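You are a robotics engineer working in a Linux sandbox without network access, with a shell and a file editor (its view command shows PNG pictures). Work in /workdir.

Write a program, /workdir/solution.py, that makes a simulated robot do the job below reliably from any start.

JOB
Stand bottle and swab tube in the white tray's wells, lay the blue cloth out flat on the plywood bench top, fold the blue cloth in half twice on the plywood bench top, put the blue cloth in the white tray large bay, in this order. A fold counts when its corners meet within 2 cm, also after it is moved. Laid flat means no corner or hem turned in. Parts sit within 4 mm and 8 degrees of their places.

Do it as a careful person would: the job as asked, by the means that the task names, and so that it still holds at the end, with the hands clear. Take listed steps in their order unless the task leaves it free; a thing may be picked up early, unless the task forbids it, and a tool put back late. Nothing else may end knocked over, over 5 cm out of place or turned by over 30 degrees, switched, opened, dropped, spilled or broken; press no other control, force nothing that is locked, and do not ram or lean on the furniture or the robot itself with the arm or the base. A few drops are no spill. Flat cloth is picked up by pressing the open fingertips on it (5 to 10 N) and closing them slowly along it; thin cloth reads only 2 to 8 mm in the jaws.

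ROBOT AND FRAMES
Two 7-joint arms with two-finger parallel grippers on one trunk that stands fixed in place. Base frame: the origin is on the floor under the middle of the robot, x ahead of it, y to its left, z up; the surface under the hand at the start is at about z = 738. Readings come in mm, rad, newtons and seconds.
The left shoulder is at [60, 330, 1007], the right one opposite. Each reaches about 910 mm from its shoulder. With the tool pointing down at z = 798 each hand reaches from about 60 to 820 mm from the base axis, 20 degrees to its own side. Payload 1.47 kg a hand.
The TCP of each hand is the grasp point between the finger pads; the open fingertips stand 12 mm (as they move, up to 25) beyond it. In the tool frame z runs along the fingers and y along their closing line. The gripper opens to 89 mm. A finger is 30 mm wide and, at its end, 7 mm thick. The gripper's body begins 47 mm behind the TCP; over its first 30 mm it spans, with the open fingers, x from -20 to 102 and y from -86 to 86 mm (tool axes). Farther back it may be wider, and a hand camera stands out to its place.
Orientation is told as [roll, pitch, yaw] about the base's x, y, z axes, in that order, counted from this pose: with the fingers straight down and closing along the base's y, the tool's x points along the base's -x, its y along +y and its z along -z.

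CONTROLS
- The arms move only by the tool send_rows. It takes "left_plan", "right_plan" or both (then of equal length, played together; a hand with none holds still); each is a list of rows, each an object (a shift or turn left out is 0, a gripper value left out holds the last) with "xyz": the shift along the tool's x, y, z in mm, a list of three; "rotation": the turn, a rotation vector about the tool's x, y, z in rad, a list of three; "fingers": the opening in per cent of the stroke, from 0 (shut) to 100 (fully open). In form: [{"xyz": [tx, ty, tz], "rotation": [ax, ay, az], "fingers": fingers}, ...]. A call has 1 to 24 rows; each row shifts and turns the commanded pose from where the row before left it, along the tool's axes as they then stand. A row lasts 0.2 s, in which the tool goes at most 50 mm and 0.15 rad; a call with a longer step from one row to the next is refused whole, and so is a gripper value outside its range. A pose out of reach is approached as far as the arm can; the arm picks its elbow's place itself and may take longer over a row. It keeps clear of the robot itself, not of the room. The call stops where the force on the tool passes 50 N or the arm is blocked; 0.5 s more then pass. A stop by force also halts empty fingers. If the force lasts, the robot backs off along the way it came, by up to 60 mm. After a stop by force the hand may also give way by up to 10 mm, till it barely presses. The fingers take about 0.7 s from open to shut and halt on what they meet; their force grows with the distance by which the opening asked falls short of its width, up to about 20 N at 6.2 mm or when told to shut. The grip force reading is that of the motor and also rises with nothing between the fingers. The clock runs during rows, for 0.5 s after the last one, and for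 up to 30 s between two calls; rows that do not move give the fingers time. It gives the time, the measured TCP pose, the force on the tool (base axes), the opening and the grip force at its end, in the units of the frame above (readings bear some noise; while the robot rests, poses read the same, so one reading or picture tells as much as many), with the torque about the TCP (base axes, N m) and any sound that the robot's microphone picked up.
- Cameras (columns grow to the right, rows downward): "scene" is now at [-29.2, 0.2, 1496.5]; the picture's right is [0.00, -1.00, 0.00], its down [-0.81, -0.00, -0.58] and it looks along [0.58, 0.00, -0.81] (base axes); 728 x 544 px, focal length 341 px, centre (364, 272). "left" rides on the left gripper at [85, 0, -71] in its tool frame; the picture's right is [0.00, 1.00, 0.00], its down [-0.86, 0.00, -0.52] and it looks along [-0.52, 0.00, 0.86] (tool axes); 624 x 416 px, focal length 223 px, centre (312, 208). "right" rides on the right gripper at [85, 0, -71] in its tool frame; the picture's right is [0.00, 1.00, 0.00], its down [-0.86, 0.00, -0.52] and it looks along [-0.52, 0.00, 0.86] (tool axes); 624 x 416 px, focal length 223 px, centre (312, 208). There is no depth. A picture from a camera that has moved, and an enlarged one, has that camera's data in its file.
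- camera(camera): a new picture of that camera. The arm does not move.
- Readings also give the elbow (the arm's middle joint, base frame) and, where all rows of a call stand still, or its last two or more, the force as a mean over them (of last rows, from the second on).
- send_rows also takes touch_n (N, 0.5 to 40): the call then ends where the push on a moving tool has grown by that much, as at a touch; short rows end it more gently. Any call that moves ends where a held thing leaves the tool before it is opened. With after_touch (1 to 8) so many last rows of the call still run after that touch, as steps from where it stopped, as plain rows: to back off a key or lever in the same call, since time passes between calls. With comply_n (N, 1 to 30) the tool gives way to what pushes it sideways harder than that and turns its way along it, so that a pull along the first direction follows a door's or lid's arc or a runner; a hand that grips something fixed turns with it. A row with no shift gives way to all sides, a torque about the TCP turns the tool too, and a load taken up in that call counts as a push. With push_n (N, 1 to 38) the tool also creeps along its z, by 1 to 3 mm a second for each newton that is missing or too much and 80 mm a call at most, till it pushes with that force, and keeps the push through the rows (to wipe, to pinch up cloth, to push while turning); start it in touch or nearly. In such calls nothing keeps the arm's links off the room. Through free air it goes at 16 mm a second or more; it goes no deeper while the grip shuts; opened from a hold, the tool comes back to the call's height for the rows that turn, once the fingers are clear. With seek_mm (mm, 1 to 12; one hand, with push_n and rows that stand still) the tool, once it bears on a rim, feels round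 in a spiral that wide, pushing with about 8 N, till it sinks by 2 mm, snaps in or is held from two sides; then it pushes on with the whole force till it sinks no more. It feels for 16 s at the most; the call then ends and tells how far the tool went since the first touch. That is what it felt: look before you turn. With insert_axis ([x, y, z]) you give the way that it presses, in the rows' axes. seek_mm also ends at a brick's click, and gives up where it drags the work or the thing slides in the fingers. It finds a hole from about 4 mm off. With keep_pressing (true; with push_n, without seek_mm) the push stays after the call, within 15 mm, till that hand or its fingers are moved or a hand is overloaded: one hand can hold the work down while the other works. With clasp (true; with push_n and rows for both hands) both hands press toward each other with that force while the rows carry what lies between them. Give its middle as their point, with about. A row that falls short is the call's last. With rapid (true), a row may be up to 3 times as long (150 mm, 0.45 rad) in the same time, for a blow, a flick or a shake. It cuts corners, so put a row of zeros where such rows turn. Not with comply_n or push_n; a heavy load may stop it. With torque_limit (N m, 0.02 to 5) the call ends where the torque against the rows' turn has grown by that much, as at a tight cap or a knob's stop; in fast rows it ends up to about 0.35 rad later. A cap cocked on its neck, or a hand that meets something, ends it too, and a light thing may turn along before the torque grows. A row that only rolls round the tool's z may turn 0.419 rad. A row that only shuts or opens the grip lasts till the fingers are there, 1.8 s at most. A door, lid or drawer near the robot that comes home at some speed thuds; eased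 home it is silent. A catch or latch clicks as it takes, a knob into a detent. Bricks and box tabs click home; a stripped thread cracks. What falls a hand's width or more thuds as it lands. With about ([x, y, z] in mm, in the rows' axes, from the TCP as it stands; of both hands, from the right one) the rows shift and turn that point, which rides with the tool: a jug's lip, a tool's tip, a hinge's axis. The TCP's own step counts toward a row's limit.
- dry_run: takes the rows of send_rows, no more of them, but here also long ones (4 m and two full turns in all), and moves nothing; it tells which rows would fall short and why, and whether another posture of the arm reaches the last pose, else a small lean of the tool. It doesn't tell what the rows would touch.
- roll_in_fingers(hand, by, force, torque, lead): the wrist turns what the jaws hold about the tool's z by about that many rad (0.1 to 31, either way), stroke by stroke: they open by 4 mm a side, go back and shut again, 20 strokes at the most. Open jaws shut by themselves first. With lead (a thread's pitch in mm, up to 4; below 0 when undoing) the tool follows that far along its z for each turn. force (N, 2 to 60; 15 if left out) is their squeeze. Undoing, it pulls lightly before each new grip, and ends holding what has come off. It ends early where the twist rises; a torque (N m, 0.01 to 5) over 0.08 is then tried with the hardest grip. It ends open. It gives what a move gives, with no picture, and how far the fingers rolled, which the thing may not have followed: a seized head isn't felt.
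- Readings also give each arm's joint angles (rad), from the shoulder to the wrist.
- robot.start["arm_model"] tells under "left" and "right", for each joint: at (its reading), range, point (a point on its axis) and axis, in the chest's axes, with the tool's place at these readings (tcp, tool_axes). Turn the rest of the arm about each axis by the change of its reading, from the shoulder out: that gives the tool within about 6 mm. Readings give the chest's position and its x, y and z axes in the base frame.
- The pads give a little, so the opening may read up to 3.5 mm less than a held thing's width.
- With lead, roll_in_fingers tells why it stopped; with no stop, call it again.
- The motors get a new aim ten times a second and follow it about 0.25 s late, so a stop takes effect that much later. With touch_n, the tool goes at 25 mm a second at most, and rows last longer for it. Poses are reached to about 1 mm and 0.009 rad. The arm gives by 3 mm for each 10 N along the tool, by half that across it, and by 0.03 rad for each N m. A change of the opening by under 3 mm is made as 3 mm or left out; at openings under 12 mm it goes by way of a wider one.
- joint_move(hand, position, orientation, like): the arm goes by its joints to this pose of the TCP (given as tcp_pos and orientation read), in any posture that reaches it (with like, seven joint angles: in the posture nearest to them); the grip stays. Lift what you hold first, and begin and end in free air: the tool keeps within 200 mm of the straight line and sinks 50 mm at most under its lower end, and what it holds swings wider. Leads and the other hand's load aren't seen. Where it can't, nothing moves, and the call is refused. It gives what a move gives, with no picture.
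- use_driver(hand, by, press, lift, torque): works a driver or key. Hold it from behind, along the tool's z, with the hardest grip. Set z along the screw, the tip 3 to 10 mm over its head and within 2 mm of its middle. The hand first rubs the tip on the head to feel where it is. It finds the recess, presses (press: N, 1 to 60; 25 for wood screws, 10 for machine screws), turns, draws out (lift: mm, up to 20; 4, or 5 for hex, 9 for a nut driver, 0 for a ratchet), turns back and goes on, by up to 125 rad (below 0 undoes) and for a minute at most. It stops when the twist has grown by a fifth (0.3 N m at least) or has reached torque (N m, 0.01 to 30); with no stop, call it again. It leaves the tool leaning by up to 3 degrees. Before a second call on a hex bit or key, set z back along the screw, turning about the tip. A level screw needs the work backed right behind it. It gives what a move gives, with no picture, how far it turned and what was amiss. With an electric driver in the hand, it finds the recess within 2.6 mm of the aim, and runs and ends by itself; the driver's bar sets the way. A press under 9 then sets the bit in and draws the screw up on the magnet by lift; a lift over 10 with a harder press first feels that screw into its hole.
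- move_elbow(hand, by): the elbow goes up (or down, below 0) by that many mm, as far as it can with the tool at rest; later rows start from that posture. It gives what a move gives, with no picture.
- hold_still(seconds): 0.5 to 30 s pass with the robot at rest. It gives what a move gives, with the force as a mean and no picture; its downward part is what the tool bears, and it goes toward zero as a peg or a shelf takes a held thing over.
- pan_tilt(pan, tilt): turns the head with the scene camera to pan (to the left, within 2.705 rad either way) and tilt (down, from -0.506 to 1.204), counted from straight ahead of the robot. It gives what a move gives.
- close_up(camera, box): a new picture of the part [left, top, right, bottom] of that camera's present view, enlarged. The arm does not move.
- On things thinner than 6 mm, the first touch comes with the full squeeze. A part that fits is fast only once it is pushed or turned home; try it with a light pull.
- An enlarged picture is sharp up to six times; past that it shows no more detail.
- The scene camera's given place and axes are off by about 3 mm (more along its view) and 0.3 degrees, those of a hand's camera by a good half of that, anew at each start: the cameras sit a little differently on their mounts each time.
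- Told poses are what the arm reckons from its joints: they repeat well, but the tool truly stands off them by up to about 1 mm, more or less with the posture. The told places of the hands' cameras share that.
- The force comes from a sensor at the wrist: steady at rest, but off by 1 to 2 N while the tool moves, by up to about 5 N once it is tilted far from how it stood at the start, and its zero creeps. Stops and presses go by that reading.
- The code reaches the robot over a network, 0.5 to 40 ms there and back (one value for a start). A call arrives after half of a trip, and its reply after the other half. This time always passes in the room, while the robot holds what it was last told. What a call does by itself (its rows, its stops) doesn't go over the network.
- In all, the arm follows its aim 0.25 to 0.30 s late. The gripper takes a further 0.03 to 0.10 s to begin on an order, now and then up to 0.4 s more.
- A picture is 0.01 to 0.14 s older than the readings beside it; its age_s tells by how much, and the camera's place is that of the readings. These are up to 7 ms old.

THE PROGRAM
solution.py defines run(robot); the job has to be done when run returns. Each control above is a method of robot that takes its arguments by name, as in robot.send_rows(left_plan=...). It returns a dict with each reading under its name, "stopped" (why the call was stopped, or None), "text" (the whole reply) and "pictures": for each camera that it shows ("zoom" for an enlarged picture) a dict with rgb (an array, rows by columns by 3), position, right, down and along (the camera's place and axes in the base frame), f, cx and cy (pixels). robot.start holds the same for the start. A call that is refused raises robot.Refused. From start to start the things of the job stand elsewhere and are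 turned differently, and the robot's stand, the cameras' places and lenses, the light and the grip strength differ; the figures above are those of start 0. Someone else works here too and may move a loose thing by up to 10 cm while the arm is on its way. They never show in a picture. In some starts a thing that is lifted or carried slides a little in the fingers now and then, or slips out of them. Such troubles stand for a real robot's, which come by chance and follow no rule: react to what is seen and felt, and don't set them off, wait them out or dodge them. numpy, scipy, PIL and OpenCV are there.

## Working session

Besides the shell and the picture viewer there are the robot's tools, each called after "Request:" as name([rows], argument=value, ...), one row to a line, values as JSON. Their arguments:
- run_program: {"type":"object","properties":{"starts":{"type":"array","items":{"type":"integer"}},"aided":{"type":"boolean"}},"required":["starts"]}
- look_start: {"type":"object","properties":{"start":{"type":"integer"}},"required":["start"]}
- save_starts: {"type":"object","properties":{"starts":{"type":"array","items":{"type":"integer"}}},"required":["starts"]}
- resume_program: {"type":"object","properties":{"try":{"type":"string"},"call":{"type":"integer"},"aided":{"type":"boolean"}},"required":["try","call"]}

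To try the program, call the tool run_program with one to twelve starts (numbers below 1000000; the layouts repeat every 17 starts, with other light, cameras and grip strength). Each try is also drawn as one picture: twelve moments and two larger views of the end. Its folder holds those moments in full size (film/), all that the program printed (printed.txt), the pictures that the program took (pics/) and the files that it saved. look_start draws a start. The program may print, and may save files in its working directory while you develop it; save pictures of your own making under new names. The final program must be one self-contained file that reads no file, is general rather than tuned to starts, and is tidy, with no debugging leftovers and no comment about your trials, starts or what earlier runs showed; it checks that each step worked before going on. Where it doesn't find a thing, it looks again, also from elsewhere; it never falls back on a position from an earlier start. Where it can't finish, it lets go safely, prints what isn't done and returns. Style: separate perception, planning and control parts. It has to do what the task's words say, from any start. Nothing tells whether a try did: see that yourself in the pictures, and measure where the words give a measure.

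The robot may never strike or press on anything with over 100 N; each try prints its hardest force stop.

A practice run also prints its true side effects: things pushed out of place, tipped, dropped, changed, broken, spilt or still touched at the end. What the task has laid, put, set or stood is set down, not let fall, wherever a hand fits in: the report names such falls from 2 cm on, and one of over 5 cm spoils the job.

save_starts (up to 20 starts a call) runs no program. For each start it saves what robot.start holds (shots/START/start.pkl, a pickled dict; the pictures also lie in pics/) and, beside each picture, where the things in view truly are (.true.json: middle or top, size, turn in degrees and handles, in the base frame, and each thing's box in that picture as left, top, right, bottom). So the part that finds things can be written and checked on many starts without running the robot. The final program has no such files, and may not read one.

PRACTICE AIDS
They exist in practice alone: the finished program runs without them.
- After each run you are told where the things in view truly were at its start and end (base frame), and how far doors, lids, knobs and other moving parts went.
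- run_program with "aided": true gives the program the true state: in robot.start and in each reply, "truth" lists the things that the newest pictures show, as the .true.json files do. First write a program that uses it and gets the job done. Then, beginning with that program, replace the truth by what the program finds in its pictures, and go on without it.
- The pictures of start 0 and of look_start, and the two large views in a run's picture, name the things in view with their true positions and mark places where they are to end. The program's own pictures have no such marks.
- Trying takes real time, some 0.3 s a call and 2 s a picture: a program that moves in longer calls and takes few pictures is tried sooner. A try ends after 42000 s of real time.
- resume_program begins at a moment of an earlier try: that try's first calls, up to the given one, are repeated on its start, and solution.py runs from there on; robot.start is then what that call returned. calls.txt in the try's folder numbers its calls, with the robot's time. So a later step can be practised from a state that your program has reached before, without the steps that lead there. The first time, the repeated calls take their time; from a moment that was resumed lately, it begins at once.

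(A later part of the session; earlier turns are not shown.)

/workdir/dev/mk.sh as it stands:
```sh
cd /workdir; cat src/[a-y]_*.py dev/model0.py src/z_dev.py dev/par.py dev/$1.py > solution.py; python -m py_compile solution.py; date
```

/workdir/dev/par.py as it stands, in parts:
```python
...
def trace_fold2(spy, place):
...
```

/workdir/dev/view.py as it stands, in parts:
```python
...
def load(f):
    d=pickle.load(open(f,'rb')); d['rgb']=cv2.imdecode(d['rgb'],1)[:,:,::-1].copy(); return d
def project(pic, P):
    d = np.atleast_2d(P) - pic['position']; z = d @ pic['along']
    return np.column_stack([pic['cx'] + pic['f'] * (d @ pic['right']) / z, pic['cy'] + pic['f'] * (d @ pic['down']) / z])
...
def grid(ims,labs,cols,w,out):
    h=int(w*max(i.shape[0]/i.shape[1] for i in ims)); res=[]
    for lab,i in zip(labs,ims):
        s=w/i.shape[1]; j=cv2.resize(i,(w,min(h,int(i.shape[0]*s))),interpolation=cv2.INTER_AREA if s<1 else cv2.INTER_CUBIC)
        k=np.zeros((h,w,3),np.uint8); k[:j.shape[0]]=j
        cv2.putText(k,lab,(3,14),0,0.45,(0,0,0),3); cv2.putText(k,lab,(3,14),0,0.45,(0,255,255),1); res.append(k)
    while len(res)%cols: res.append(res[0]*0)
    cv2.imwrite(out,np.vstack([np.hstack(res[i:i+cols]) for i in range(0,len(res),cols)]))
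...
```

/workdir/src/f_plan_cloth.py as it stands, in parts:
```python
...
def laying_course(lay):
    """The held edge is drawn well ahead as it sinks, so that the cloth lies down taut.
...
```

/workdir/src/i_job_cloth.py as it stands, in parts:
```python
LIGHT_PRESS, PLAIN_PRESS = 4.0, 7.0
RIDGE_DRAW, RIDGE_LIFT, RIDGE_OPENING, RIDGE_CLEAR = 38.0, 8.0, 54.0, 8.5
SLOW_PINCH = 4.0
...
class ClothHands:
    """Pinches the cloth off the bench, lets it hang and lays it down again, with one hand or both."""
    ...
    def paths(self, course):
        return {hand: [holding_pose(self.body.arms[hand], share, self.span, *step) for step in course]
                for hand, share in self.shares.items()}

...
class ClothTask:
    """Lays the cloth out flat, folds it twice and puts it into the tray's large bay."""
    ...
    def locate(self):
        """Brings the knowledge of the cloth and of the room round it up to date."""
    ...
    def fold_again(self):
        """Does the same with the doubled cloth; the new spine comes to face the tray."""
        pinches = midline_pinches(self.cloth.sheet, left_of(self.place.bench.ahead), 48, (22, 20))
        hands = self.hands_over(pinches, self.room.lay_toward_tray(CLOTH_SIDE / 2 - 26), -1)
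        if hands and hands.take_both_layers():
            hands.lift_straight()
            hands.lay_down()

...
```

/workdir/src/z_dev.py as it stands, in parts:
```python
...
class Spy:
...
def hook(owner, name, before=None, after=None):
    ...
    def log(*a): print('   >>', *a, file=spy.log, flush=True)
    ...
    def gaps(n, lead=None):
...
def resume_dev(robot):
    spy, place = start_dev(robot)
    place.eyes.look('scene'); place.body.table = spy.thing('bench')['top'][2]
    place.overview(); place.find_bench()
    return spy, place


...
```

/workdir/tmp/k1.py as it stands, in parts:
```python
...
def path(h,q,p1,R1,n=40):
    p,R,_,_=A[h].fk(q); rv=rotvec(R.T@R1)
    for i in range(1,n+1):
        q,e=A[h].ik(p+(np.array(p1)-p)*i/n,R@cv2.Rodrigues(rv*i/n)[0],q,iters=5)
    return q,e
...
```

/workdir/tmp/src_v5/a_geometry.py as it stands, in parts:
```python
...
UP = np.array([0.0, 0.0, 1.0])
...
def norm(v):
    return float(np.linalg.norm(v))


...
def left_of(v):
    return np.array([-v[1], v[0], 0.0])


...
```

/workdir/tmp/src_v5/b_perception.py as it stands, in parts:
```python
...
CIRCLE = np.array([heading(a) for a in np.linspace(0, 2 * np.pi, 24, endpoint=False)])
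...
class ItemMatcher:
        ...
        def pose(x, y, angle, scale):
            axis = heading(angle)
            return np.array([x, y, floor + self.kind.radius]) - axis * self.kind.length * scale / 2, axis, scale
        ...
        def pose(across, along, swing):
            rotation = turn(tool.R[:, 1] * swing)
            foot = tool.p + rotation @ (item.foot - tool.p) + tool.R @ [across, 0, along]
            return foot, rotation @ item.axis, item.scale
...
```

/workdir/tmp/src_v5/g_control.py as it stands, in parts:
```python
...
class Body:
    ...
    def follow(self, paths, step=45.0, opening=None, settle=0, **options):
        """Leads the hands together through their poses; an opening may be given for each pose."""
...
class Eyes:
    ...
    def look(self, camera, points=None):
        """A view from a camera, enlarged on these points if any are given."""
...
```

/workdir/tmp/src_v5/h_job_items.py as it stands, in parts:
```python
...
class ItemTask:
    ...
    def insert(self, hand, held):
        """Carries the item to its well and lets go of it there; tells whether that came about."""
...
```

Request:
run_program(starts=[34,35,36,37,38,39,40,41,42,43,44,45], aided=true)

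```text
start 34: the program ran to its end; ended at 2101 s after 1131 calls; force stops 0; side effects: none; picture: runs/062_start34/film.png
truly, at the start (base frame, mm): orange cleaner bottle middle [381.0, -198.0, 757.0], turned -98.0 degrees; green swab tube middle [392.0, -288.0, 751.0], turned -100.0 degrees; blue cloth middle [565.0, -233.0, 760.0], its own corners [[686.0, -295.0, 739.0], [641.0, -213.0, 739.0], [492.0, -171.0, 742.0], [517.0, -290.0, 759.0]], 27% lying open; plywood bench top top [669.0, 214.0, 738.0], turned -89.0 degrees; white tray large bay top [434.0, 308.0, 742.0], turned -89.0 degrees; white cleaning tray middle [471.0, 309.0, 753.0], turned -89.0 degrees
truly, at the end (base frame, mm): orange cleaner bottle middle [584.0, 365.0, 803.0], turned -76.0 degrees; green swab tube middle [585.0, 259.0, 783.0], turned -18.0 degrees; blue cloth middle [425.0, 26.0, 742.0], its own corners [[342.0, -48.0, 739.0], [335.0, -31.0, 739.0], [338.0, -49.0, 746.0], [349.0, -51.0, 746.0]], 26% lying open; plywood bench top top [669.0, 214.0, 738.0], turned -89.0 degrees; white tray large bay top [434.0, 308.0, 742.0], turned -89.0 degrees; white cleaning tray middle [472.0, 309.0, 753.0], turned -89.0 degrees
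27 s 29 p 36 p 88 D 95 b4 b7 95 b1 b0 97 z15 diag 468 462 fold1 o 2.3 2.0 e0 e6 52 G1 (3 0) (-5 -7) fold2 o 2.9 e-2 O 3.5 2.9 26 G2=20 [456] AGAIN s 19 s 32 p 51 p 74 p 95 D 96 b3 b1 96 b1 b7 98 b4 b0 98 b2 b9 98 p 97 D 98 b4 b3 98 b9 b2 98 z16 diag 472 463 fold1 o 2.0 2.3 e-3 e-8 53 G1 (3 2) (-1 10) fold2 o 3.2 e-1 O 2.9 3.2 27 G2=45 [1088] AGAIN s 28 s 24 s 36 p 49 p 56 p 70 p 95 D 97 b3 b1 97 b12 b18 98 b11 b19 98 b1 b0 98 p 95 D 98 b0 b3 98 b14 b9 98 b0 b3 98 b14 b8 98 p 97 D 99 b1 b4 99 b4 b14 100 b0 b4 100 b6 b14 100 z19 diag 472 453 fold1 o 2.3 2.3 e-5 e0 53 G1 (3 -6) (-8 -12) fold2 o 2.3 e0 O 2.9 2.3 26 G2=25 [2100] AGAIN [2100] Not done: lay the cloth out flat, fold it twice and put it in the large bay.

start 35: the program ran to its end; ended at 873 s after 480 calls; force stops 0; side effects: none; picture: runs/062_start35/film.png
truly, at the start (base frame, mm): orange cleaner bottle middle [436.0, -287.0, 761.0], turned -100.0 degrees; green swab tube middle [441.0, -367.0, 756.0], turned -106.0 degrees; blue cloth middle [597.0, -334.0, 764.0], its own corners [[709.0, -410.0, 744.0], [674.0, -322.0, 744.0], [532.0, -265.0, 745.0], [542.0, -390.0, 755.0]], 26% lying open; plywood bench top top [752.0, 98.0, 743.0], turned -96.0 degrees; white tray large bay top [532.0, 220.0, 747.0], turned -96.0 degrees; white cleaning tray middle [568.0, 216.0, 757.0], turned -96.0 degrees
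truly, at the end (base frame, mm): orange cleaner bottle middle [681.0, 257.0, 805.0], turned -58.0 degrees; green swab tube middle [671.0, 153.0, 786.0], turned -88.0 degrees; blue cloth middle [524.0, 203.0, 749.0], its own corners [[435.0, 132.0, 751.0], [436.0, 132.0, 750.0], [443.0, 135.0, 748.0], [441.0, 132.0, 747.0]], 27% lying open; plywood bench top top [752.0, 98.0, 743.0], turned -96.0 degrees; white tray large bay top [532.0, 220.0, 747.0], turned -96.0 degrees; white cleaning tray middle [568.0, 216.0, 757.0], turned -96.0 degrees
26 s 34 p 45 p 45 p 97 D 98 b2 b8 98 b1 b9 98 b1 b11 98 b1 b6 98 p 99 D 98 b4 b6 99 b0 b11 99 b1 b12 99 b2 b6 99 z17 diag 468 466 fold1 o 2.4 2.4 e-2 e0 53 G1 (2 1) (-0 -4) fold2 o 4.0 e2 O 3.6 4.0 27 G2=8 stow o 3.2 27 G3=9 [872] Done.

start 36: the program ran to its end; ended at 1613 s after 818 calls; force stops 0; side effects: none; picture: runs/062_start36/film.png
truly, at the start (base frame, mm): orange cleaner bottle middle [427.0, -161.0, 760.0], turned -85.0 degrees; green swab tube middle [424.0, -218.0, 754.0], turned -91.0 degrees; blue cloth middle [579.0, -156.0, 762.0], its own corners [[704.0, -212.0, 742.0], [654.0, -131.0, 742.0], [504.0, -99.0, 742.0], [529.0, -219.0, 753.0]], 28% lying open; plywood bench top top [659.0, 296.0, 742.0], turned -86.0 degrees; white tray large bay top [421.0, 378.0, 745.0], turned -86.0 degrees; white cleaning tray middle [457.0, 381.0, 756.0], turned -86.0 degrees
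truly, at the end (base frame, mm): orange cleaner bottle middle [562.0, 443.0, 804.0], turned -56.0 degrees; green swab tube middle [569.0, 342.0, 785.0], turned -71.0 degrees; blue cloth middle [413.0, 368.0, 748.0], its own corners [[336.0, 291.0, 746.0], [341.0, 285.0, 746.0], [341.0, 287.0, 747.0], [344.0, 282.0, 748.0]], 27% lying open; plywood bench top top [659.0, 296.0, 742.0], turned -86.0 degrees; white tray large bay top [421.0, 384.0, 745.0], turned -87.0 degrees; white cleaning tray middle [457.0, 386.0, 756.0], turned -87.0 degrees
unc 25 s 42 p 78 p un(r0.8 l1.2) 79 p 78 p 96 D 100 b5 b4 100 b1 b4 100 z4 diag 472 466 fold1 o 2.0 2.4 e3 e-1 53 G1 (1 3) (-1 3) fold2 o 4.0 e0 O 3.2 4.0 25 G2=21 [588] AGAIN s 42 p 86 D 90 p 99 D 99 b6 b5 99 b4 b1 100 b6 b4 100 b4 b1 100 z12 diag 472 470 fold1 o 2.4 2.4 e-2 e4 52 G1 (-1 1) (-1 3) fold2 o 4.0 e2 O 3.2 4.0 26 G2=22 [1019] AGAIN s 40 p un(l0.0 r2.0) 41 p 47 p 44 p 62 p 59 p 82 D 94 p 98 D 99 b7 b4 99 b0 b1 100 z6 diag 464 473 fold1 o 2.4 2.4 e-4 e-4 53 G1 (-1 -3) (1 -5) fold2 o 4.0 e-2 O 3.6 4.0 26 G2=13 stow o 4.0 27 G3=12 [1611] Done.

start 37: the program ran to its end; ended at 566 s after 307 calls; force stops 0; side effects: none; picture: runs/062_start37/film.png
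truly, at the start (base frame, mm): orange cleaner bottle middle [358.0, -181.0, 756.0], turned -83.0 degrees; green swab tube middle [299.0, -245.0, 751.0], turned -83.0 degrees; blue cloth middle [484.0, -222.0, 760.0], its own corners [[600.0, -291.0, 738.0], [561.0, -205.0, 738.0], [417.0, -152.0, 738.0], [430.0, -278.0, 743.0]], 26% lying open; plywood bench top top [625.0, 218.0, 738.0], turned -93.0 degrees; white tray large bay top [399.0, 332.0, 742.0], turned -93.0 degrees; white cleaning tray middle [436.0, 329.0, 752.0], turned -93.0 degrees
truly, at the end (base frame, mm): orange cleaner bottle middle [551.0, 375.0, 802.0], turned -23.0 degrees; green swab tube middle [545.0, 268.0, 782.0], turned 10.0 degrees; blue cloth middle [398.0, 325.0, 744.0], its own corners [[309.0, 253.0, 746.0], [314.0, 254.0, 745.0], [312.0, 264.0, 742.0], [308.0, 257.0, 746.0]], 26% lying open; plywood bench top top [625.0, 218.0, 738.0], turned -93.0 degrees; white tray large bay top [399.0, 331.0, 742.0], turned -94.0 degrees; white cleaning tray middle [436.0, 329.0, 752.0], turned -94.0 degrees; test monitor middle [596.0, -682.0, 834.0], turned -93.0 degrees
unc 29 s 49 p 65 p 84 D 91 p 98 D 98 b1 b4 98 b1 b7 98 z11 diag 473 464 fold1 o 2.4 2.4 e-1 e-1 52 G1 (1 3) (-2 3) fold2 o 2.4 e3 O 3.3 2.4 26 G2=17 stow o 3.3 26 G3=12 [565] Done.

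start 38: the program ran to its end; ended at 1744 s after 941 calls; force stops 0; side effects: none; picture: runs/062_start38/film.png
truly, at the start (base frame, mm): orange cleaner bottle middle [358.0, -93.0, 751.0], turned -111.0 degrees; green swab tube middle [397.0, -184.0, 745.0], turned -67.0 degrees; blue cloth middle [552.0, -158.0, 754.0], its own corners [[660.0, -241.0, 733.0], [630.0, -152.0, 733.0], [492.0, -84.0, 736.0], [496.0, -205.0, 754.0]], 27% lying open; plywood bench top top [735.0, 262.0, 733.0], turned -99.0 degrees; white tray large bay top [522.0, 398.0, 736.0], turned -99.0 degrees; white cleaning tray middle [558.0, 392.0, 747.0], turned -99.0 degrees
truly, at the end (base frame, mm): orange cleaner bottle middle [676.0, 427.0, 796.0], turned -73.0 degrees; green swab tube middle [659.0, 322.0, 777.0], turned -86.0 degrees; blue cloth middle [559.0, -34.0, 735.0], its own corners [[379.0, -189.0, 733.0], [426.0, 134.0, 751.0], [726.0, 119.0, 734.0], [691.0, -206.0, 737.0]], 93% lying open; plywood bench top top [735.0, 262.0, 733.0], turned -99.0 degrees; white tray large bay top [522.0, 398.0, 736.0], turned -99.0 degrees; white cleaning tray middle [558.0, 392.0, 747.0], turned -99.0 degrees; test monitor middle [617.0, -630.0, 829.0], turned -99.0 degrees
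27 s 36 p 72 p 95 D 99 b0 b5 99 b3 b6 99 z1 diag 473 465 fold1 o 2.0 2.5 e-3 e-9 50 G1 (-0 4) (2 6) fold2 o 3.9 e1 O 3.1 3.9 26 G2=16 stow un(l12.9) 26 stow un(l12.0) 26 stow o 3.1 25 G3=30 [550] AGAIN s 24 s 22 s 25 s 26 s 38 p 34 p 63 p 91 D 96 b6 b6 96 b0 b11 99 b4 b4 99 b3 b16 99 p 98 D 97 b5 b3 97 b5 b14 100 b7 b16 100 b4 b2 100 p 98 D 98 b5 b5 98 b2 b18 98 b4 b18 100 b4 b3 100 p 93 D 98 b6 b6 98 b4 b11 99 b4 b5 99 b4 b13 99 p 93 [1743] Stopped: the cloth could not be laid flat. [1743] Not done: lay the cloth out flat, fold it twice and put it in the large bay.

start 39: the program ran to its end; ended at 1202 s after 621 calls; force stops 0; side effects: none; picture: runs/062_start39/film.png
truly, at the start (base frame, mm): orange cleaner bottle middle [419.0, -183.0, 762.0], turned -96.0 degrees; green swab tube middle [418.0, -252.0, 756.0], turned -100.0 degrees; blue cloth middle [567.0, -228.0, 765.0], its own corners [[683.0, -296.0, 745.0], [643.0, -211.0, 745.0], [497.0, -161.0, 748.0], [517.0, -281.0, 765.0]], 26% lying open; plywood bench top top [694.0, 213.0, 744.0], turned -92.0 degrees; white tray large bay top [467.0, 321.0, 748.0], turned -92.0 degrees; white cleaning tray middle [503.0, 319.0, 758.0], turned -92.0 degrees
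truly, at the end (base frame, mm): orange cleaner bottle middle [612.0, 365.0, 806.0], turned -75.0 degrees; green swab tube middle [609.0, 262.0, 787.0], turned -64.0 degrees; blue cloth middle [466.0, 313.0, 750.0], its own corners [[389.0, 234.0, 751.0], [384.0, 237.0, 748.0], [385.0, 238.0, 749.0], [386.0, 232.0, 750.0]], 26% lying open; plywood bench top top [694.0, 213.0, 744.0], turned -92.0 degrees; white tray large bay top [467.0, 320.0, 748.0], turned -92.0 degrees; white cleaning tray middle [503.0, 319.0, 758.0], turned -92.0 degrees
27 s 33 p 61 p 83 D 85 p 97 D 98 b0 b1 98 b4 b3 98 z6 diag 474 466 fold1 o 2.3 1.9 e-4 e-6 51 G1 (1 4) (0 5) fold2 o 3.4 e3 O 3.4 3.4 26 G2=20 [545] AGAIN s 21 s 30 s 24 s 24 s 23 s 30 p 80 p 95 D 97 b1 b0 93 p 97 D 97 b0 b8 92 b0 b0 98 z21 diag 461 463 fold1 o 2.3 2.3 e-4 e1 53 G1 (0 6) (-6 -5) fold2 o 2.7 e3 O 3.0 2.7 26 G2=22 stow o 3.0 26 G3=7 [1201] Done.

start 40: the program ran to its end; ended at 1513 s after 809 calls; force stops 0; side effects: none; picture: runs/062_start40/film.png
truly, at the start (base frame, mm): orange cleaner bottle middle [508.0, -157.0, 752.0], turned -86.0 degrees; green swab tube middle [486.0, -221.0, 746.0], turned -71.0 degrees; blue cloth middle [656.0, -151.0, 754.0], its own corners [[784.0, -202.0, 734.0], [731.0, -123.0, 734.0], [580.0, -96.0, 734.0], [609.0, -219.0, 737.0]], 28% lying open; plywood bench top top [723.0, 304.0, 734.0], turned -84.0 degrees; white tray large bay top [482.0, 379.0, 737.0], turned -84.0 degrees; white cleaning tray middle [519.0, 383.0, 748.0], turned -84.0 degrees
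truly, at the end (base frame, mm): orange cleaner bottle middle [625.0, 447.0, 798.0], turned -60.0 degrees; green swab tube middle [636.0, 340.0, 778.0], turned -87.0 degrees; blue cloth middle [483.0, 384.0, 741.0], its own corners [[407.0, 300.0, 738.0], [412.0, 297.0, 738.0], [411.0, 296.0, 745.0], [421.0, 318.0, 753.0]], 25% lying open; plywood bench top top [723.0, 304.0, 734.0], turned -84.0 degrees; white tray large bay top [482.0, 379.0, 737.0], turned -84.0 degrees; white cleaning tray middle [519.0, 383.0, 748.0], turned -84.0 degrees
unc 28 s 38 p 51 p 94 D 96 b11 b0 96 b5 b0 97 b16 b1 97 b5 b0 97 p 95 D 98 b8 b4 98 b0 b1 98 z11 diag 472 465 fold1 o 1.9 2.5 e0 e5 51 G1 (4 -3) (6 -8) fold2 o 1.6 e4 O 11.5 1.6 34 G2=209 [709] AGAIN s 31 s 33 p 53 p 79 p 86 D 95 p 96 D 98 b3 b7 98 b12 b12 100 b2 b6 99 b13 b14 99 p 98 D 99 b3 b7 99 b13 b2 99 b2 b7 99 b12 b1 100 z12 diag 472 456 fold1 o 1.9 2.5 e0 e-4 52 G1 (3 0) (-9 12) fold2 o 2.8 e0 O 3.7 2.8 26 G2=18 stow o 2.8 25 G3=27 [1513] Done.

start 41: the program ran to its end; ended at 839 s after 427 calls; force stops 0; side effects: none; picture: runs/062_start41/film.png
truly, at the start (base frame, mm): orange cleaner bottle middle [446.0, -131.0, 765.0], turned -78.0 degrees; green swab tube middle [468.0, -234.0, 759.0], turned -100.0 degrees; blue cloth middle [622.0, -160.0, 768.0], its own corners [[745.0, -219.0, 747.0], [698.0, -137.0, 747.0], [548.0, -99.0, 749.0], [576.0, -217.0, 767.0]], 27% lying open; plywood bench top top [716.0, 290.0, 746.0], turned -87.0 degrees; white tray large bay top [479.0, 379.0, 750.0], turned -87.0 degrees; white cleaning tray middle [517.0, 381.0, 761.0], turned -87.0 degrees
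truly, at the end (base frame, mm): orange cleaner bottle middle [629.0, 440.0, 812.0], turned -76.0 degrees; green swab tube middle [633.0, 330.0, 792.0], turned -76.0 degrees; blue cloth middle [571.0, -16.0, 748.0], its own corners [[736.0, -183.0, 756.0], [734.0, 140.0, 750.0], [417.0, 154.0, 747.0], [416.0, -159.0, 747.0]], 95% lying open; plywood bench top top [716.0, 290.0, 746.0], turned -87.0 degrees; white tray large bay top [479.0, 379.0, 750.0], turned -88.0 degrees; white cleaning tray middle [517.0, 381.0, 761.0], turned -88.0 degrees
27 s 31 p 43 p 46 p 40 p 42 p 39 p 38 s 36 p 61 p 90 D 94 p 98 D 98 b6 b10 98 b6 b2 98 b6 b3 98 b6 b10 98 p 95 [839] Stopped: the cloth could not be laid flat. [839] Not done: lay the cloth out flat, fold it twice and put it in the large bay.

start 42: the program ran to its end; ended at 1048 s after 575 calls; force stops 0; side effects: none; picture: runs/062_start42/film.png
truly, at the start (base frame, mm): orange cleaner bottle middle [425.0, -215.0, 756.0], turned -84.0 degrees; green swab tube middle [396.0, -309.0, 751.0], turned -80.0 degrees; blue cloth middle [583.0, -224.0, 759.0], its own corners [[711.0, -269.0, 738.0], [655.0, -192.0, 738.0], [505.0, -176.0, 738.0], [541.0, -291.0, 747.0]], 27% lying open; plywood bench top top [624.0, 234.0, 738.0], turned -81.0 degrees; white tray large bay top [379.0, 295.0, 742.0], turned -81.0 degrees; white cleaning tray middle [415.0, 301.0, 752.0], turned -81.0 degrees
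truly, at the end (base frame, mm): orange cleaner bottle middle [519.0, 372.0, 802.0], turned -34.0 degrees; green swab tube middle [536.0, 265.0, 783.0], turned -24.0 degrees; blue cloth middle [375.0, 282.0, 744.0], its own corners [[311.0, 199.0, 742.0], [313.0, 195.0, 745.0], [306.0, 190.0, 743.0], [313.0, 193.0, 742.0]], 26% lying open; plywood bench top top [624.0, 234.0, 738.0], turned -81.0 degrees; white tray large bay top [379.0, 295.0, 742.0], turned -81.0 degrees; white cleaning tray middle [415.0, 301.0, 752.0], turned -81.0 degrees
27 s 35 p 64 p 98 D 98 b1 b5 98 b0 b0 100 z8 diag 473 475 fold1 o 2.4 2.4 e-4 e-3 52 G1 (-0 1) (-1 -2) fold2 o 2.0 e9 O 3.7 2.0 27 G2=19 [465] AGAIN s 43 p 70 p 97 D 99 b11 b0 99 b6 b6 99 b11 b0 99 b6 b6 99 p 99 D 98 b0 b9 98 b6 b3 99 z2 diag 470 463 fold1 o 2.4 2.4 e-2 e-6 53 G1 (-3 1) (-4 6) fold2 o 2.7 e1 O 3.1 2.7 26 G2=17 stow o 4.1 26 G3=10 [1047] Done.

start 43: the program ran to its end; ended at 738 s after 419 calls; force stops 0; side effects: none; picture: runs/062_start43/film.png
truly, at the start (base frame, mm): orange cleaner bottle middle [377.0, -159.0, 764.0], turned -95.0 degrees; green swab tube middle [368.0, -230.0, 758.0], turned -112.0 degrees; blue cloth middle [539.0, -197.0, 766.0], its own corners [[655.0, -269.0, 746.0], [617.0, -182.0, 746.0], [471.0, -121.0, 750.0], [481.0, -253.0, 752.0]], 28% lying open; plywood bench top top [683.0, 240.0, 745.0], turned -94.0 degrees; white tray large bay top [458.0, 355.0, 749.0], turned -94.0 degrees; white cleaning tray middle [495.0, 353.0, 760.0], turned -94.0 degrees
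truly, at the end (base frame, mm): orange cleaner bottle middle [610.0, 398.0, 809.0], turned -77.0 degrees; green swab tube middle [602.0, 292.0, 790.0], turned -73.0 degrees; blue cloth middle [452.0, 348.0, 752.0], its own corners [[367.0, 277.0, 756.0], [366.0, 279.0, 750.0], [359.0, 293.0, 759.0], [365.0, 275.0, 758.0]], 27% lying open; plywood bench top top [683.0, 240.0, 745.0], turned -94.0 degrees; white tray large bay top [459.0, 355.0, 749.0], turned -94.0 degrees; white cleaning tray middle [495.0, 353.0, 760.0], turned -94.0 degrees; test monitor middle [649.0, -659.0, 842.0], turned -94.0 degrees
28 s 30 s 41 p 55 p 93 D 96 b4 b4 96 b0 b6 94 b0 b11 94 b0 b0 97 p 96 D 99 b0 b7 98 b2 b1 100 z9 diag 469 469 fold1 o 2.5 2.5 e-6 e-3 50 G1 (-1 -1) (-0 -6) fold2 o 2.8 e1 O 4.0 2.8 26 G2=12 stow o 3.5 27 G3=19 [736] Done.

start 44: the program ran to its end; ended at 1548 s after 828 calls; force stops 0; side effects: none; picture: runs/062_start44/film.png
truly, at the start (base frame, mm): orange cleaner bottle middle [450.0, -218.0, 759.0], turned -93.0 degrees; green swab tube middle [457.0, -297.0, 753.0], turned -68.0 degrees; blue cloth middle [591.0, -226.0, 763.0], its own corners [[718.0, -275.0, 742.0], [664.0, -198.0, 742.0], [514.0, -174.0, 742.0], [547.0, -292.0, 750.0]], 27% lying open; plywood bench top top [648.0, 229.0, 741.0], turned -83.0 degrees; white tray large bay top [406.0, 299.0, 745.0], turned -83.0 degrees; white cleaning tray middle [442.0, 304.0, 755.0], turned -83.0 degrees
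truly, at the end (base frame, mm): orange cleaner bottle middle [545.0, 373.0, 804.0], turned -88.0 degrees; green swab tube middle [557.0, 271.0, 785.0], turned -93.0 degrees; blue cloth middle [409.0, 292.0, 747.0], its own corners [[337.0, 205.0, 747.0], [345.0, 213.0, 759.0], [340.0, 209.0, 745.0], [338.0, 206.0, 746.0]], 27% lying open; plywood bench top top [648.0, 229.0, 741.0], turned -83.0 degrees; white tray large bay top [407.0, 306.0, 745.0], turned -84.0 degrees; white cleaning tray middle [442.0, 310.0, 755.0], turned -84.0 degrees
unc [134] Tslip 26 s 37 s 37 p un(r0.0 l2.4) 41 s 34 p 60 p 81 D 91 p 93 D 96 b11 b16 97 b0 b0 97 b12 b13 98 b1 b0 98 p 98 D 98 b3 b13 99 b2 b3 99 b2 b2 99 b3 b12 99 z15 diag 471 452 fold1 o 2.0 2.4 e-1 e-4 51 G1 (-0 3) (0 5) fold2 o 3.5 e-3 O 3.3 3.5 26 G2=18 [966] AGAIN s 29 s 25 s 32 p 41 p 65 p 62 p 91 D 96 p 92 D 98 b0 b8 98 b8 b1 99 z12 diag 473 460 fold1 o 2.4 2.4 e-4 e-7 52 G1 (-2 3) (-4 13) fold2 o 3.5 e1 O 3.5 3.5 26 G2=18 stow o 3.3 27 G3=16 [1546] Done.

start 45: the program ran to its end; ended at 841 s after 476 calls; force stops 0; side effects: none; picture: runs/062_start45/film.png
truly, at the start (base frame, mm): orange cleaner bottle middle [392.0, -150.0, 760.0], turned -71.0 degrees; green swab tube middle [392.0, -240.0, 755.0], turned -106.0 degrees; blue cloth middle [588.0, -188.0, 763.0], its own corners [[706.0, -255.0, 743.0], [664.0, -170.0, 743.0], [518.0, -122.0, 745.0], [538.0, -242.0, 763.0]], 27% lying open; plywood bench top top [711.0, 254.0, 742.0], turned -91.0 degrees; white tray large bay top [482.0, 359.0, 746.0], turned -91.0 degrees
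truly, at the end (base frame, mm): orange cleaner bottle middle [629.0, 409.0, 805.0], turned -75.0 degrees; green swab tube middle [626.0, 302.0, 786.0], turned -79.0 degrees; blue cloth middle [483.0, 350.0, 748.0], its own corners [[402.0, 273.0, 748.0], [406.0, 273.0, 748.0], [403.0, 275.0, 747.0], [402.0, 273.0, 746.0]], 27% lying open; plywood bench top top [711.0, 254.0, 742.0], turned -91.0 degrees; white tray large bay top [482.0, 359.0, 746.0], turned -91.0 degrees; white cleaning tray middle [518.0, 359.0, 756.0], turned -91.0 degrees
27 s 35 p 70 p 86 D 89 p 98 D 99 b9 b4 99 b2 b6 99 b9 b4 99 b0 b5 99 p 96 D 98 b11 b1 98 b2 b4 98 b10 b1 98 b2 b4 98 z10 diag 470 463 fold1 o 2.0 2.4 e2 e-2 50 G1 (3 -2) (4 1) fold2 o 3.2 e-3 O 3.6 3.2 26 G2=7 stow o 3.6 27 G3=4 [840] Not done: stand the bottle in its well.
```

```bash
cd /workdir; cat > dev/f3.py <<'EOF'
import sys,glob,re,numpy as np
np.set_printoptions(precision=0,suppress=True,linewidth=200)
num=lambda s:np.array([float(x) for x in re.findall(r'-?\d+\.?\d*',s)])
for r in sorted(sum([glob.glob('runs/%s_*'%a) for a in sys.argv[1:]],[])):
    out='';st=None
    for l in open(r+'/log.txt'):
        if '>> state' in l: st=num(l)[1:7]
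        if 'reach before' in l: v=num(l); out='%s B(%.0f %.0f)'%(r[-2:],-v[0]-v[1],-v[2]-v[3]); w0=np.array([v[1]-v[0],v[3]-v[2]])
        if 'reach ridge' in l or 'reach grasped' in l: v=num(l); out+=' %s(%.0f %.0f g %.0f %.0f)'%(l.split()[2][0],-v[0]-v[1],-v[2]-v[3],*(w0-[v[1]-v[0],v[3]-v[2]]))
        if 'say G2' in l or 'say G3' in l: g=l.split()[-1]
        if '>> offsets' in l: print(out.ljust(52),g,l[13:].strip(),st); out=''
EOF
python dev/f3.py 062
```

```text
34 B(2 -5) r(2 -5 g 44 44) g(8 1 g 80 78)            G2=20 (15 4 0) (20 -2 1) (19 1 1) [174. 166. 161. 168.   7.   7.]
34 B(-16 -4) r(-15 -4 g 43 42) g(-1 9 g 75 67)       G2=45 (3 -2 1) (38 -24 1) (15 -16 18) [181. 172. 169. 178.  17.  20.]
34 B(8 -10) r(10 -7 g 48 47) g(16 -5 g 72 49)        G2=25 (17 -7 0) (20 -14 7) (18 -3 7) [180. 167. 158. 170.   8.   8.]
35 B(3 0) r(8 6 g 43 44) g(9 7 g 80 81)              G2=8 (-2 -2 1) (2 4 2) (2 5 3) [165. 168. 164. 166.   6.   5.]
                                                     G3=9 (-3 -2 1) (0 5 3) (1 6 4) [168. 171. 164. 168.   7.   4.]
36 B(-3 3) r(-2 3 g 37 38) g(5 3 g 58 46)            G2=21 (13 -14 -1) (15 -14 3) (10 -12 3) [169. 178. 164. 162.  10.  12.]
36 B(-10 -6) r(-6 -2 g 42 40) g(-2 -7 g 76 53)       G2=22 (17 -14 0) (15 -9 1) (5 -5 2) [174. 182. 165. 163.  10.  11.]
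36 B(0 -8) r(-2 -11 g 40 41) g(4 1 g 72 77)          G2=13 (8 -4 0) (6 -4 1) (11 -5 1) [166. 167. 164. 163.   7.   6.]
                                                     G3=12 (6 -5 0) (4 -5 1) (10 -7 2) [171. 168. 171. 165.   4.   7.]
37 B(1 7) r(6 11 g 45 44) g(5 5 g 84 78)             G2=17 (14 -3 2) (16 2 4) (14 5 3) [165. 167. 163. 167.   6.   7.]
                                                     G3=12 (10 -3 3) (11 2 4) (7 4 4) [167. 173. 166. 172.   5.   8.]
38 B(-5 5) r(-1 10 g 40 39) g(-7 4 g 78 75)          G2=16 (7 -5 0) (15 2 4) (12 -1 7) [166. 168. 163. 168.   5.   8.]
                                                     G3=30 (-2 -3 1) (-13 8 5) (-28 5 8) [178. 181. 147. 181.  10.  12.]
39 B(-5 4) r(-1 8 g 44 44) g(-5 4 g 68 48)           G2=20 (16 -13 0) (17 -9 1) (2 -1 2) [180. 167. 165. 182.  10.  12.]
39 B(-1 0) r(2 3 g 41 41) g(8 3 g 81 77)             G2=22 (17 -3 0) (22 -4 0) (19 -6 2) [169. 166. 163. 171.   5.   7.]
                                                     G3=7 (-1 -1 1) (5 -2 2) (3 -5 3) [170. 174. 168. 176.   8.   8.]
40 B(4 -8) r(7 -3 g 33 31) g(22 -3 g 48 31)          G2=209 (71 -141 0) (53 -203 0) (18 -13 0) [171. 243. 204. 234.  31.  50.]
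40 B(-15 -3) r(-11 2 g 40 41) g(-10 0 g 73 79)       G2=18 (3 -3 1) (3 1 6) (-6 -10 14) [170. 168. 164. 167.  12.   8.]
                                                     G3=27 (4 -5 0) (4 -4 7) (-16 -16 15) [177. 172. 172. 170.   5.   8.]
42 B(-3 -4) r(-2 -1 g 41 37) g(4 -2 g 69 38)         G2=19 (18 -1 0) (19 0 3) (1 6 4) [183. 178. 166. 154.   9.  12.]
42 B(-6 1) r(-3 4 g 43 43) g(-1 1 g 79 80)           G2=17 (15 -1 0) (16 7 1) (12 3 3) [168. 164. 166. 163.   6.   7.]
                                                     G3=10 (6 -1 0) (8 6 1) (4 -1 3) [172. 168. 172. 167.   5.   6.]
43 B(5 -2) r(5 -1 g 44 45) g(7 3 g 78 79)            G2=12 (5 -1 6) (9 -1 7) (9 0 8) [166. 168. 162. 165.   6.   7.]
                                                     G3=19 (2 -1 6) (4 1 8) (-13 8 9) [174. 170. 164. 171.   5.   7.]
44 B(-7 1) r(-4 1 g 45 44) g(2 7 g 77 74)            G2=18 (12 -14 2) (14 -7 4) (8 -6 4) [170. 180. 164. 165.   8.   9.]
44 B(-11 5) r(-6 7 g 43 42) g(-14 1 g 49 48)         G2=18 (5 4 0) (5 5 1) (-5 0 15) [168. 164. 169. 163.   5.   3.]
                                                     G3=16 (3 2 1) (4 3 2) (-3 -5 14) [169. 166. 173. 168.   4.   6.]
45 B(-4 -5) r(-2 -5 g 42 42) g(7 7 g 81 80)          G2=7 (-2 -2 1) (3 -6 0) (3 -1 0) [166. 167. 164. 167.   6.   6.]
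                                                     G3=4 (-2 -1 1) (-0 -4 2) (0 0 2) [168. 173. 163. 170.   7.   4.]
```

```bash
cd /workdir && cat > dev/pk.py <<'EOF'
import sys,re,glob; sys.path.insert(0,'dev')
from view import *
ims=[];labs=[];key=sys.argv[2]
for spec in sys.argv[3:]:
    s,_,pick=spec.partition(':'); D='runs/%s_start%s'%(sys.argv[1],s); n=-1
    for l in open(D+'/log.txt'):
        m=re.search(r'snap (\d+)',l)
        if m: k=int(m[1])
        if 'say '+key in l:
            n+=1
            if pick and str(n) not in pick.split(','): continue
            f=glob.glob(D+'/snap%03d*'%k)[0]; d=load(f); t=[t for t in d['truth'] if 'cloth' in t['name']][0]
            u,v=project(d,np.array(t['centre']))[0].astype(int); h=int(d['f']*(120 if key!='G1' else 200)/np.linalg.norm(np.array(t['centre'])-d['position']))
            ims.append(np.clip(d['rgb'][:,:,::-1][max(v-h,0):v+h,max(u-h,0):u+h]*1.2,0,255).astype(np.uint8)); labs.append('%s #%d %s'%(s,k,l.split('say')[1].strip()))
grid(ims,labs,4,420,'tmp/a.png')
EOF
python dev/pk.py 062 G2 34 37 39 42 35 45 36:0,1
```

```text
(no output)
```

View /workdir/tmp/a.png

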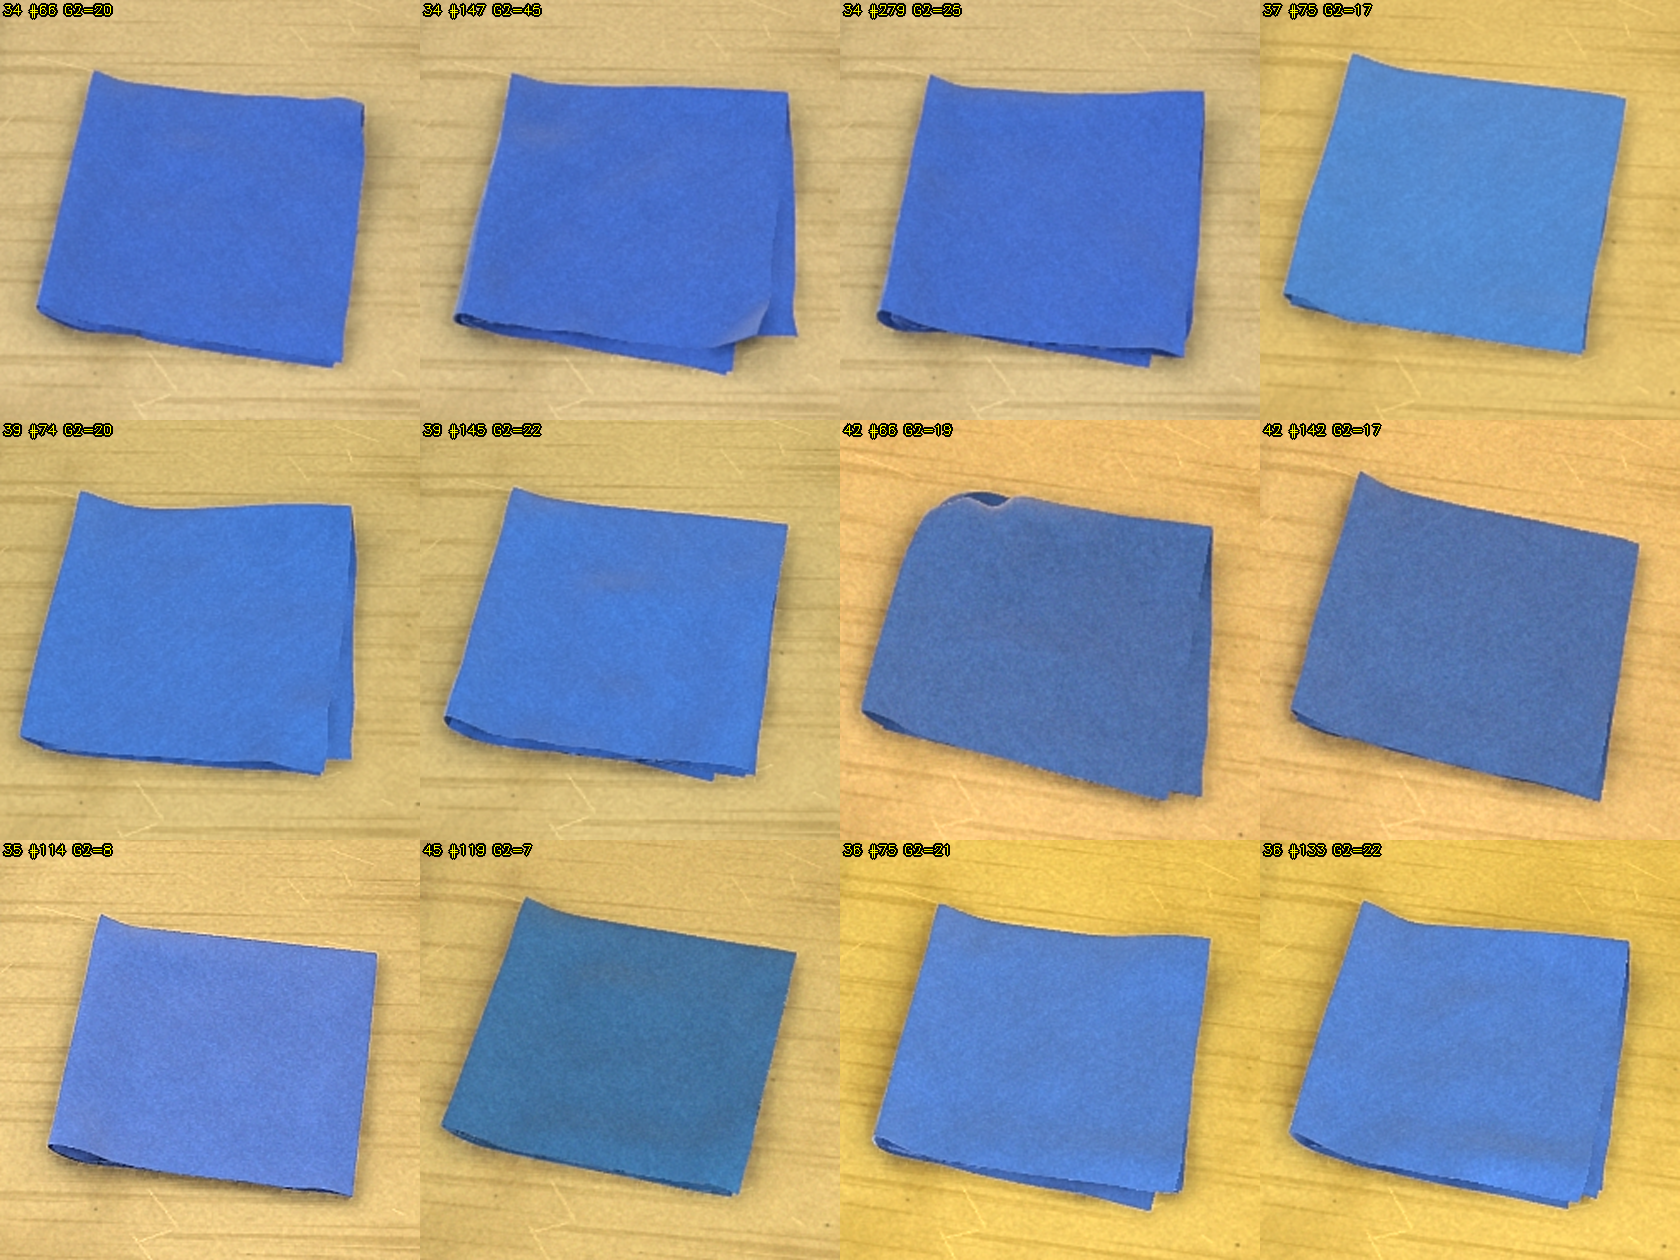

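```bash
cd /workdir && for s in 36 37 39 42; do grep -n -B1 -m1 "say G1" runs/062_start$s/log.txt | head -0; awk '/^[0-9]+ /{c=$1} /say G1/{print FILENAME, c; exit}' runs/062_start$s/log.txt; grep -m1 layers runs/062_start$s/log.txt; done; tail -3 runs/062_start36/calls.txt; head -3 runs/062_start36/calls.txt
cat > dev/x22.py <<'EOF'
def run(robot):
    spy, place = resume_dev(robot); task = ClothTask(place); ahead = place.bench.ahead
    spy.layer = np.array(LAYERS)
    trace_fold2(spy, place)
    def show(*a):
        spy.tag = '_s'; place.eyes.look('scene', place.body.pose('left').p - UP * 30 + CIRCLE * 130); spy.tag = ''
        gaps(2, left_of(ahead))
    def let_go(self, opening):
        end, ahead = laying_course(self.lay)[-1]; show()
        for (along, up), share in zip(((0.17, 0), (0.33, 0), (0.47, 0), (0.5, 42), (0.5, 90)), (0.45, 0.85, 1, 1, 1)):
            self.body.follow(self.paths([(end + ahead * opening * along + UP * up, ahead)]), opening=opening * share, step=26); show()
    if STEPWISE: ClothHands.let_go = let_go
    else: hook(ClothHands, 'let_go', show)
    task.locate(); task.fold_again(); task.locate()
    print(*[l[6:] for l in open('log.txt') if '>> reach' in l or '>> offsets' in l])
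EOF
```

```text
runs/062_start36/log.txt 262
   >> layers [ 1.  1. -0. -0.]
runs/062_start37/log.txt 260
   >> layers [ 0. -0.  1.  1.]
runs/062_start39/log.txt 256
   >> layers [ 0. -0.  1.  1.]
runs/062_start42/log.txt 223
   >> layers [ 0.  1.  1. -0.]
816 1612.8 s close_up
817 1613.0 s camera
818 1613.1 s close_up
1 4.0 s send_rows
2 4.1 s close_up
3 4.2 s camera
```

```bash
cd /workdir && sed -i 's/= 38.0, 8.0, 54.0, 8.5/= 40.0, 8.0, 54.0, 15.0/' src/i_job_cloth.py && sh dev/mk.sh x22 && echo "LAYERS=[1.0,1.01,0.02,0.03]; STEPWISE=0" >> solution.py
```

```text
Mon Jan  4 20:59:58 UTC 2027
```

Request:
resume_program(try="062_start36", call=262, aided=true)

```text
start 36: the program ran to its end; ended at 581 s after 40 calls; force stops 0; side effects: none; picture: runs/063_start36/film.png
truly, at the start (base frame, mm): orange cleaner bottle middle [427.0, -161.0, 760.0], turned -85.0 degrees; green swab tube middle [424.0, -218.0, 754.0], turned -91.0 degrees; blue cloth middle [579.0, -156.0, 762.0], its own corners [[704.0, -212.0, 742.0], [654.0, -131.0, 742.0], [504.0, -99.0, 742.0], [529.0, -219.0, 753.0]], 28% lying open; plywood bench top top [659.0, 296.0, 742.0], turned -86.0 degrees; white tray large bay top [421.0, 378.0, 745.0], turned -86.0 degrees; white cleaning tray middle [457.0, 381.0, 756.0], turned -86.0 degrees
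truly, at the end (base frame, mm): orange cleaner bottle middle [562.0, 443.0, 804.0], turned -56.0 degrees; green swab tube middle [569.0, 342.0, 785.0], turned -71.0 degrees; blue cloth middle [437.0, 93.0, 744.0], its own corners [[360.0, 17.0, 742.0], [365.0, 8.0, 745.0], [368.0, 0.0, 745.0], [375.0, 2.0, 742.0]], 27% lying open; plywood bench top top [659.0, 296.0, 742.0], turned -86.0 degrees; white tray large bay top [421.0, 384.0, 745.0], turned -87.0 degrees; white cleaning tray middle [457.0, 386.0, 756.0], turned -87.0 degrees
53 fold2 o 2.8 e-0 O 2.0 2.8 G2=21 27 G2=21 reach before top [-166.  169.] bottom [-169.  166.] [48.0, 48.4]
 reach pinch top [-164.  167.] bottom [-167.  163.] [48.0, 2.8]
 reach ridge top [-148.  149.] bottom [-151.  145.] [48.0, 2.8]
 reach grasped top [-148.  149.] bottom [-151.  145.] [2.0, 2.8]
 offsets (16 -14 0) (18 -7 2) (9 -4 3)
 offsets (16 -14 0) (18 -7 3) (9 -4 3)
```

```bash
cd /workdir && ls runs/063_start36 | grep snap | tr '\n' ' '; python dev/view.py 2 800 runs/063_start36/snap01[1235]*.pkl; grep -v "^ *[0-9]* c" runs/063_start36/log.txt | cut -c1-110 | sed -n 16,56p
```

```text
snap001_scene.pkl snap002_scene.pkl snap003_scene.pkl snap004_scene.pkl snap005_scene.pkl snap006_left.pkl snap007_right.pkl snap008_left_t.pkl snap009_left_t.pkl snap010_left.pkl snap011_left_t.pkl snap012_left_t.pkl snap013_scene_s.pkl snap014_scene.pkl snap015_scene.pkl        right [506.3, 3.1, 768.4] F [0.0, -0.6, 6.9] o 48.8 0.7 q [0.2, 0.8, 0.5, 1.6, -0.3, 1.1, 0.7]
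14 send_rows t=546.4 wall 14.2 {'right_plan': 11, 'push_n': 7.0} 
       right [506.9, 3.6, 770.5] F [0.2, -0.7, 6.7] o 12.0 2.1 q [0.2, 0.8, 0.5, 1.6, -0.3, 1.1, 0.7]
15 send_rows t=548.3 wall 10.9 {'right_plan': 3} 
       right [506.9, 3.1, 770.1] F [0.5, 0.1, 4.2] o 2.8 28.3 q [0.2, 0.8, 0.5, 1.6, -0.3, 1.1, 0.7]
   >> reach pinch top [-164.  167.] bottom [-167.  163.] [48.0, 2.8]
17 send_rows t=549.3 wall 5.4 {'right_plan': 2} 
       right [505.5, 2.5, 775.5] F [0.2, 0.1, 0.3] o 2.8 28.0 q [0.2, 0.8, 0.5, 1.6, -0.3, 1.1, 0.7]
   >> say o 2.8
18 send_rows t=551.3 wall 10.8 {'left_plan': 6, 'right_plan': 6} 
       left [407.8, -2.4, 814.7] F [-0.9, -0.2, -0.4] o 48.0 0.0 q [-1.2, -0.5, 2.0, 2.3, 0.4, 0.5, 0.6]
       right [546.0, 4.5, 775.0] F [0.1, 0.1, 0.7] o 2.8 27.2 q [0.2, 0.9, 0.5, 1.4, -0.3, 1.2, 0.7]
   >> say e-0
   >> reach ridge top [-148.  149.] bottom [-151.  145.] [48.0, 2.8]
21 send_rows t=552.8 wall 7.3 {'left_plan': 4} 
       left [411.1, -2.9, 785.9] F [-0.9, 0.0, -0.3] o 54.0 0.1 q [-1.3, -0.5, 2.2, 2.3, 0.5, 0.4, 0.5]
22 send_rows t=553.8 wall 4.9 {'left_plan': 1} 
       left [411.1, -2.9, 785.9] F [-1.1, -0.2, -0.6] o 24.0 0.1 q [-1.3, -0.5, 2.2, 2.3, 0.5, 0.4, 0.5]
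23 send_rows t=554.7 wall 5.3 {'left_plan': 1} 
       left [411.1, -2.9, 785.9] F [-0.8, -0.3, -0.5] o 2.0 27.9 q [-1.3, -0.5, 2.2, 2.3, 0.5, 0.4, 0.5]
   >> reach grasped top [-148.  149.] bottom [-151.  145.] [2.0, 2.8]
25 send_rows t=555.8 wall 6.0 {'left_plan': 2, 'right_plan': 2} 
       left [410.8, -3.0, 797.7] F [-0.7, -0.3, -0.8] o 2.0 27.6 q [-1.3, -0.5, 2.1, 2.3, 0.5, 0.5, 0.6]
       right [545.9, 4.3, 787.5] F [0.1, 0.3, 0.4] o 2.8 27.6 q [0.2, 0.8, 0.5, 1.4, -0.3, 1.2, 0.7]
   >> layers [0. 3. 2. 1.]
26 send_rows t=558.2 wall 15.0 {'left_plan': 9, 'right_plan': 9} 
       left [409.4, -2.6, 950.9] F [1.7, -0.4, -0.1] o 2.0 27.8 q [-0.7, -0.3, 1.4, 2.2, 0.2, 0.9, 0.7]
       right [546.4, 5.2, 950.5] F [-2.2, -0.1, -0.1] o 2.8 27.8 q [0.2, 0.7, 0.5, 1.2, -0.2, 1.5, 0.7]
27 send_rows t=563.0 wall 29.9 {'left_plan': 21, 'right_plan': 21} 
       left [244.1, -78.6, 950.8] F [0.4, -3.1, 0.7] o 2.0 27.3 q [0.2, -0.2, 0.8, 2.3, 0.5, 1.0, -0.8]
       right [256.1, -217.3, 948.7] F [0.9, 3.6, 0.4] o 2.8 27.2 q [-0.3, -0.8, 0.4, 2.7, 0.5, 1.5, 1.4]
28 send_rows t=563.9 wall 5.5 {'left_plan': 1, 'right_plan': 1} 
       left [244.9, -78.2, 931.2] F [0.3, -2.2, 0.7] o 2.0 27.6 q [0.2, -0.1, 0.8, 2.3, 0.5, 0.9, -0.8]
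       right [254.4, -215.9, 931.3] F [0.9, 2.6, 0.2] o 2.8 27.7 q [-0.2, -0.8, 0.4, 2.7, 0.5, 1.4, 1.4]
29 send_rows t=569.2 wall 39.2 {'left_plan': 24, 'right_plan': 24} 
       left [386.3, 47.5, 802.8] F [-0.7, -0.5, -0.5] o 2.0 28.5 q [0.8, 0.1, -0.0, 2.5, -0.4, 0.4, 1.1]
       right [521.6, 38.4, 800.3] F [0.5, 0.1, 0.1] o 2.8 27.6 q [0.1, 0.9, 0.7, 1.4, -0.4, 1.2, 0.9]
30 send_rows t=571.0 wall 13.1 {'left_plan': 6, 'right_plan': 6} 
       left [368.0, 152.3, 783.5] F [-0.6, -1.6, 2.6] o 2.0 27.8 q [0.6, -0.0, -0.1, 2.8, -0.6, 0.2, 1.1]
       right [505.2, 157.3, 780.0] F [0.4, 0.5, 1.7] o 2.8 27.4 q [0.3, 1.1, 0.7, 1.1, -0.4, 1.2, 0.8]
   >> say G2=21
```

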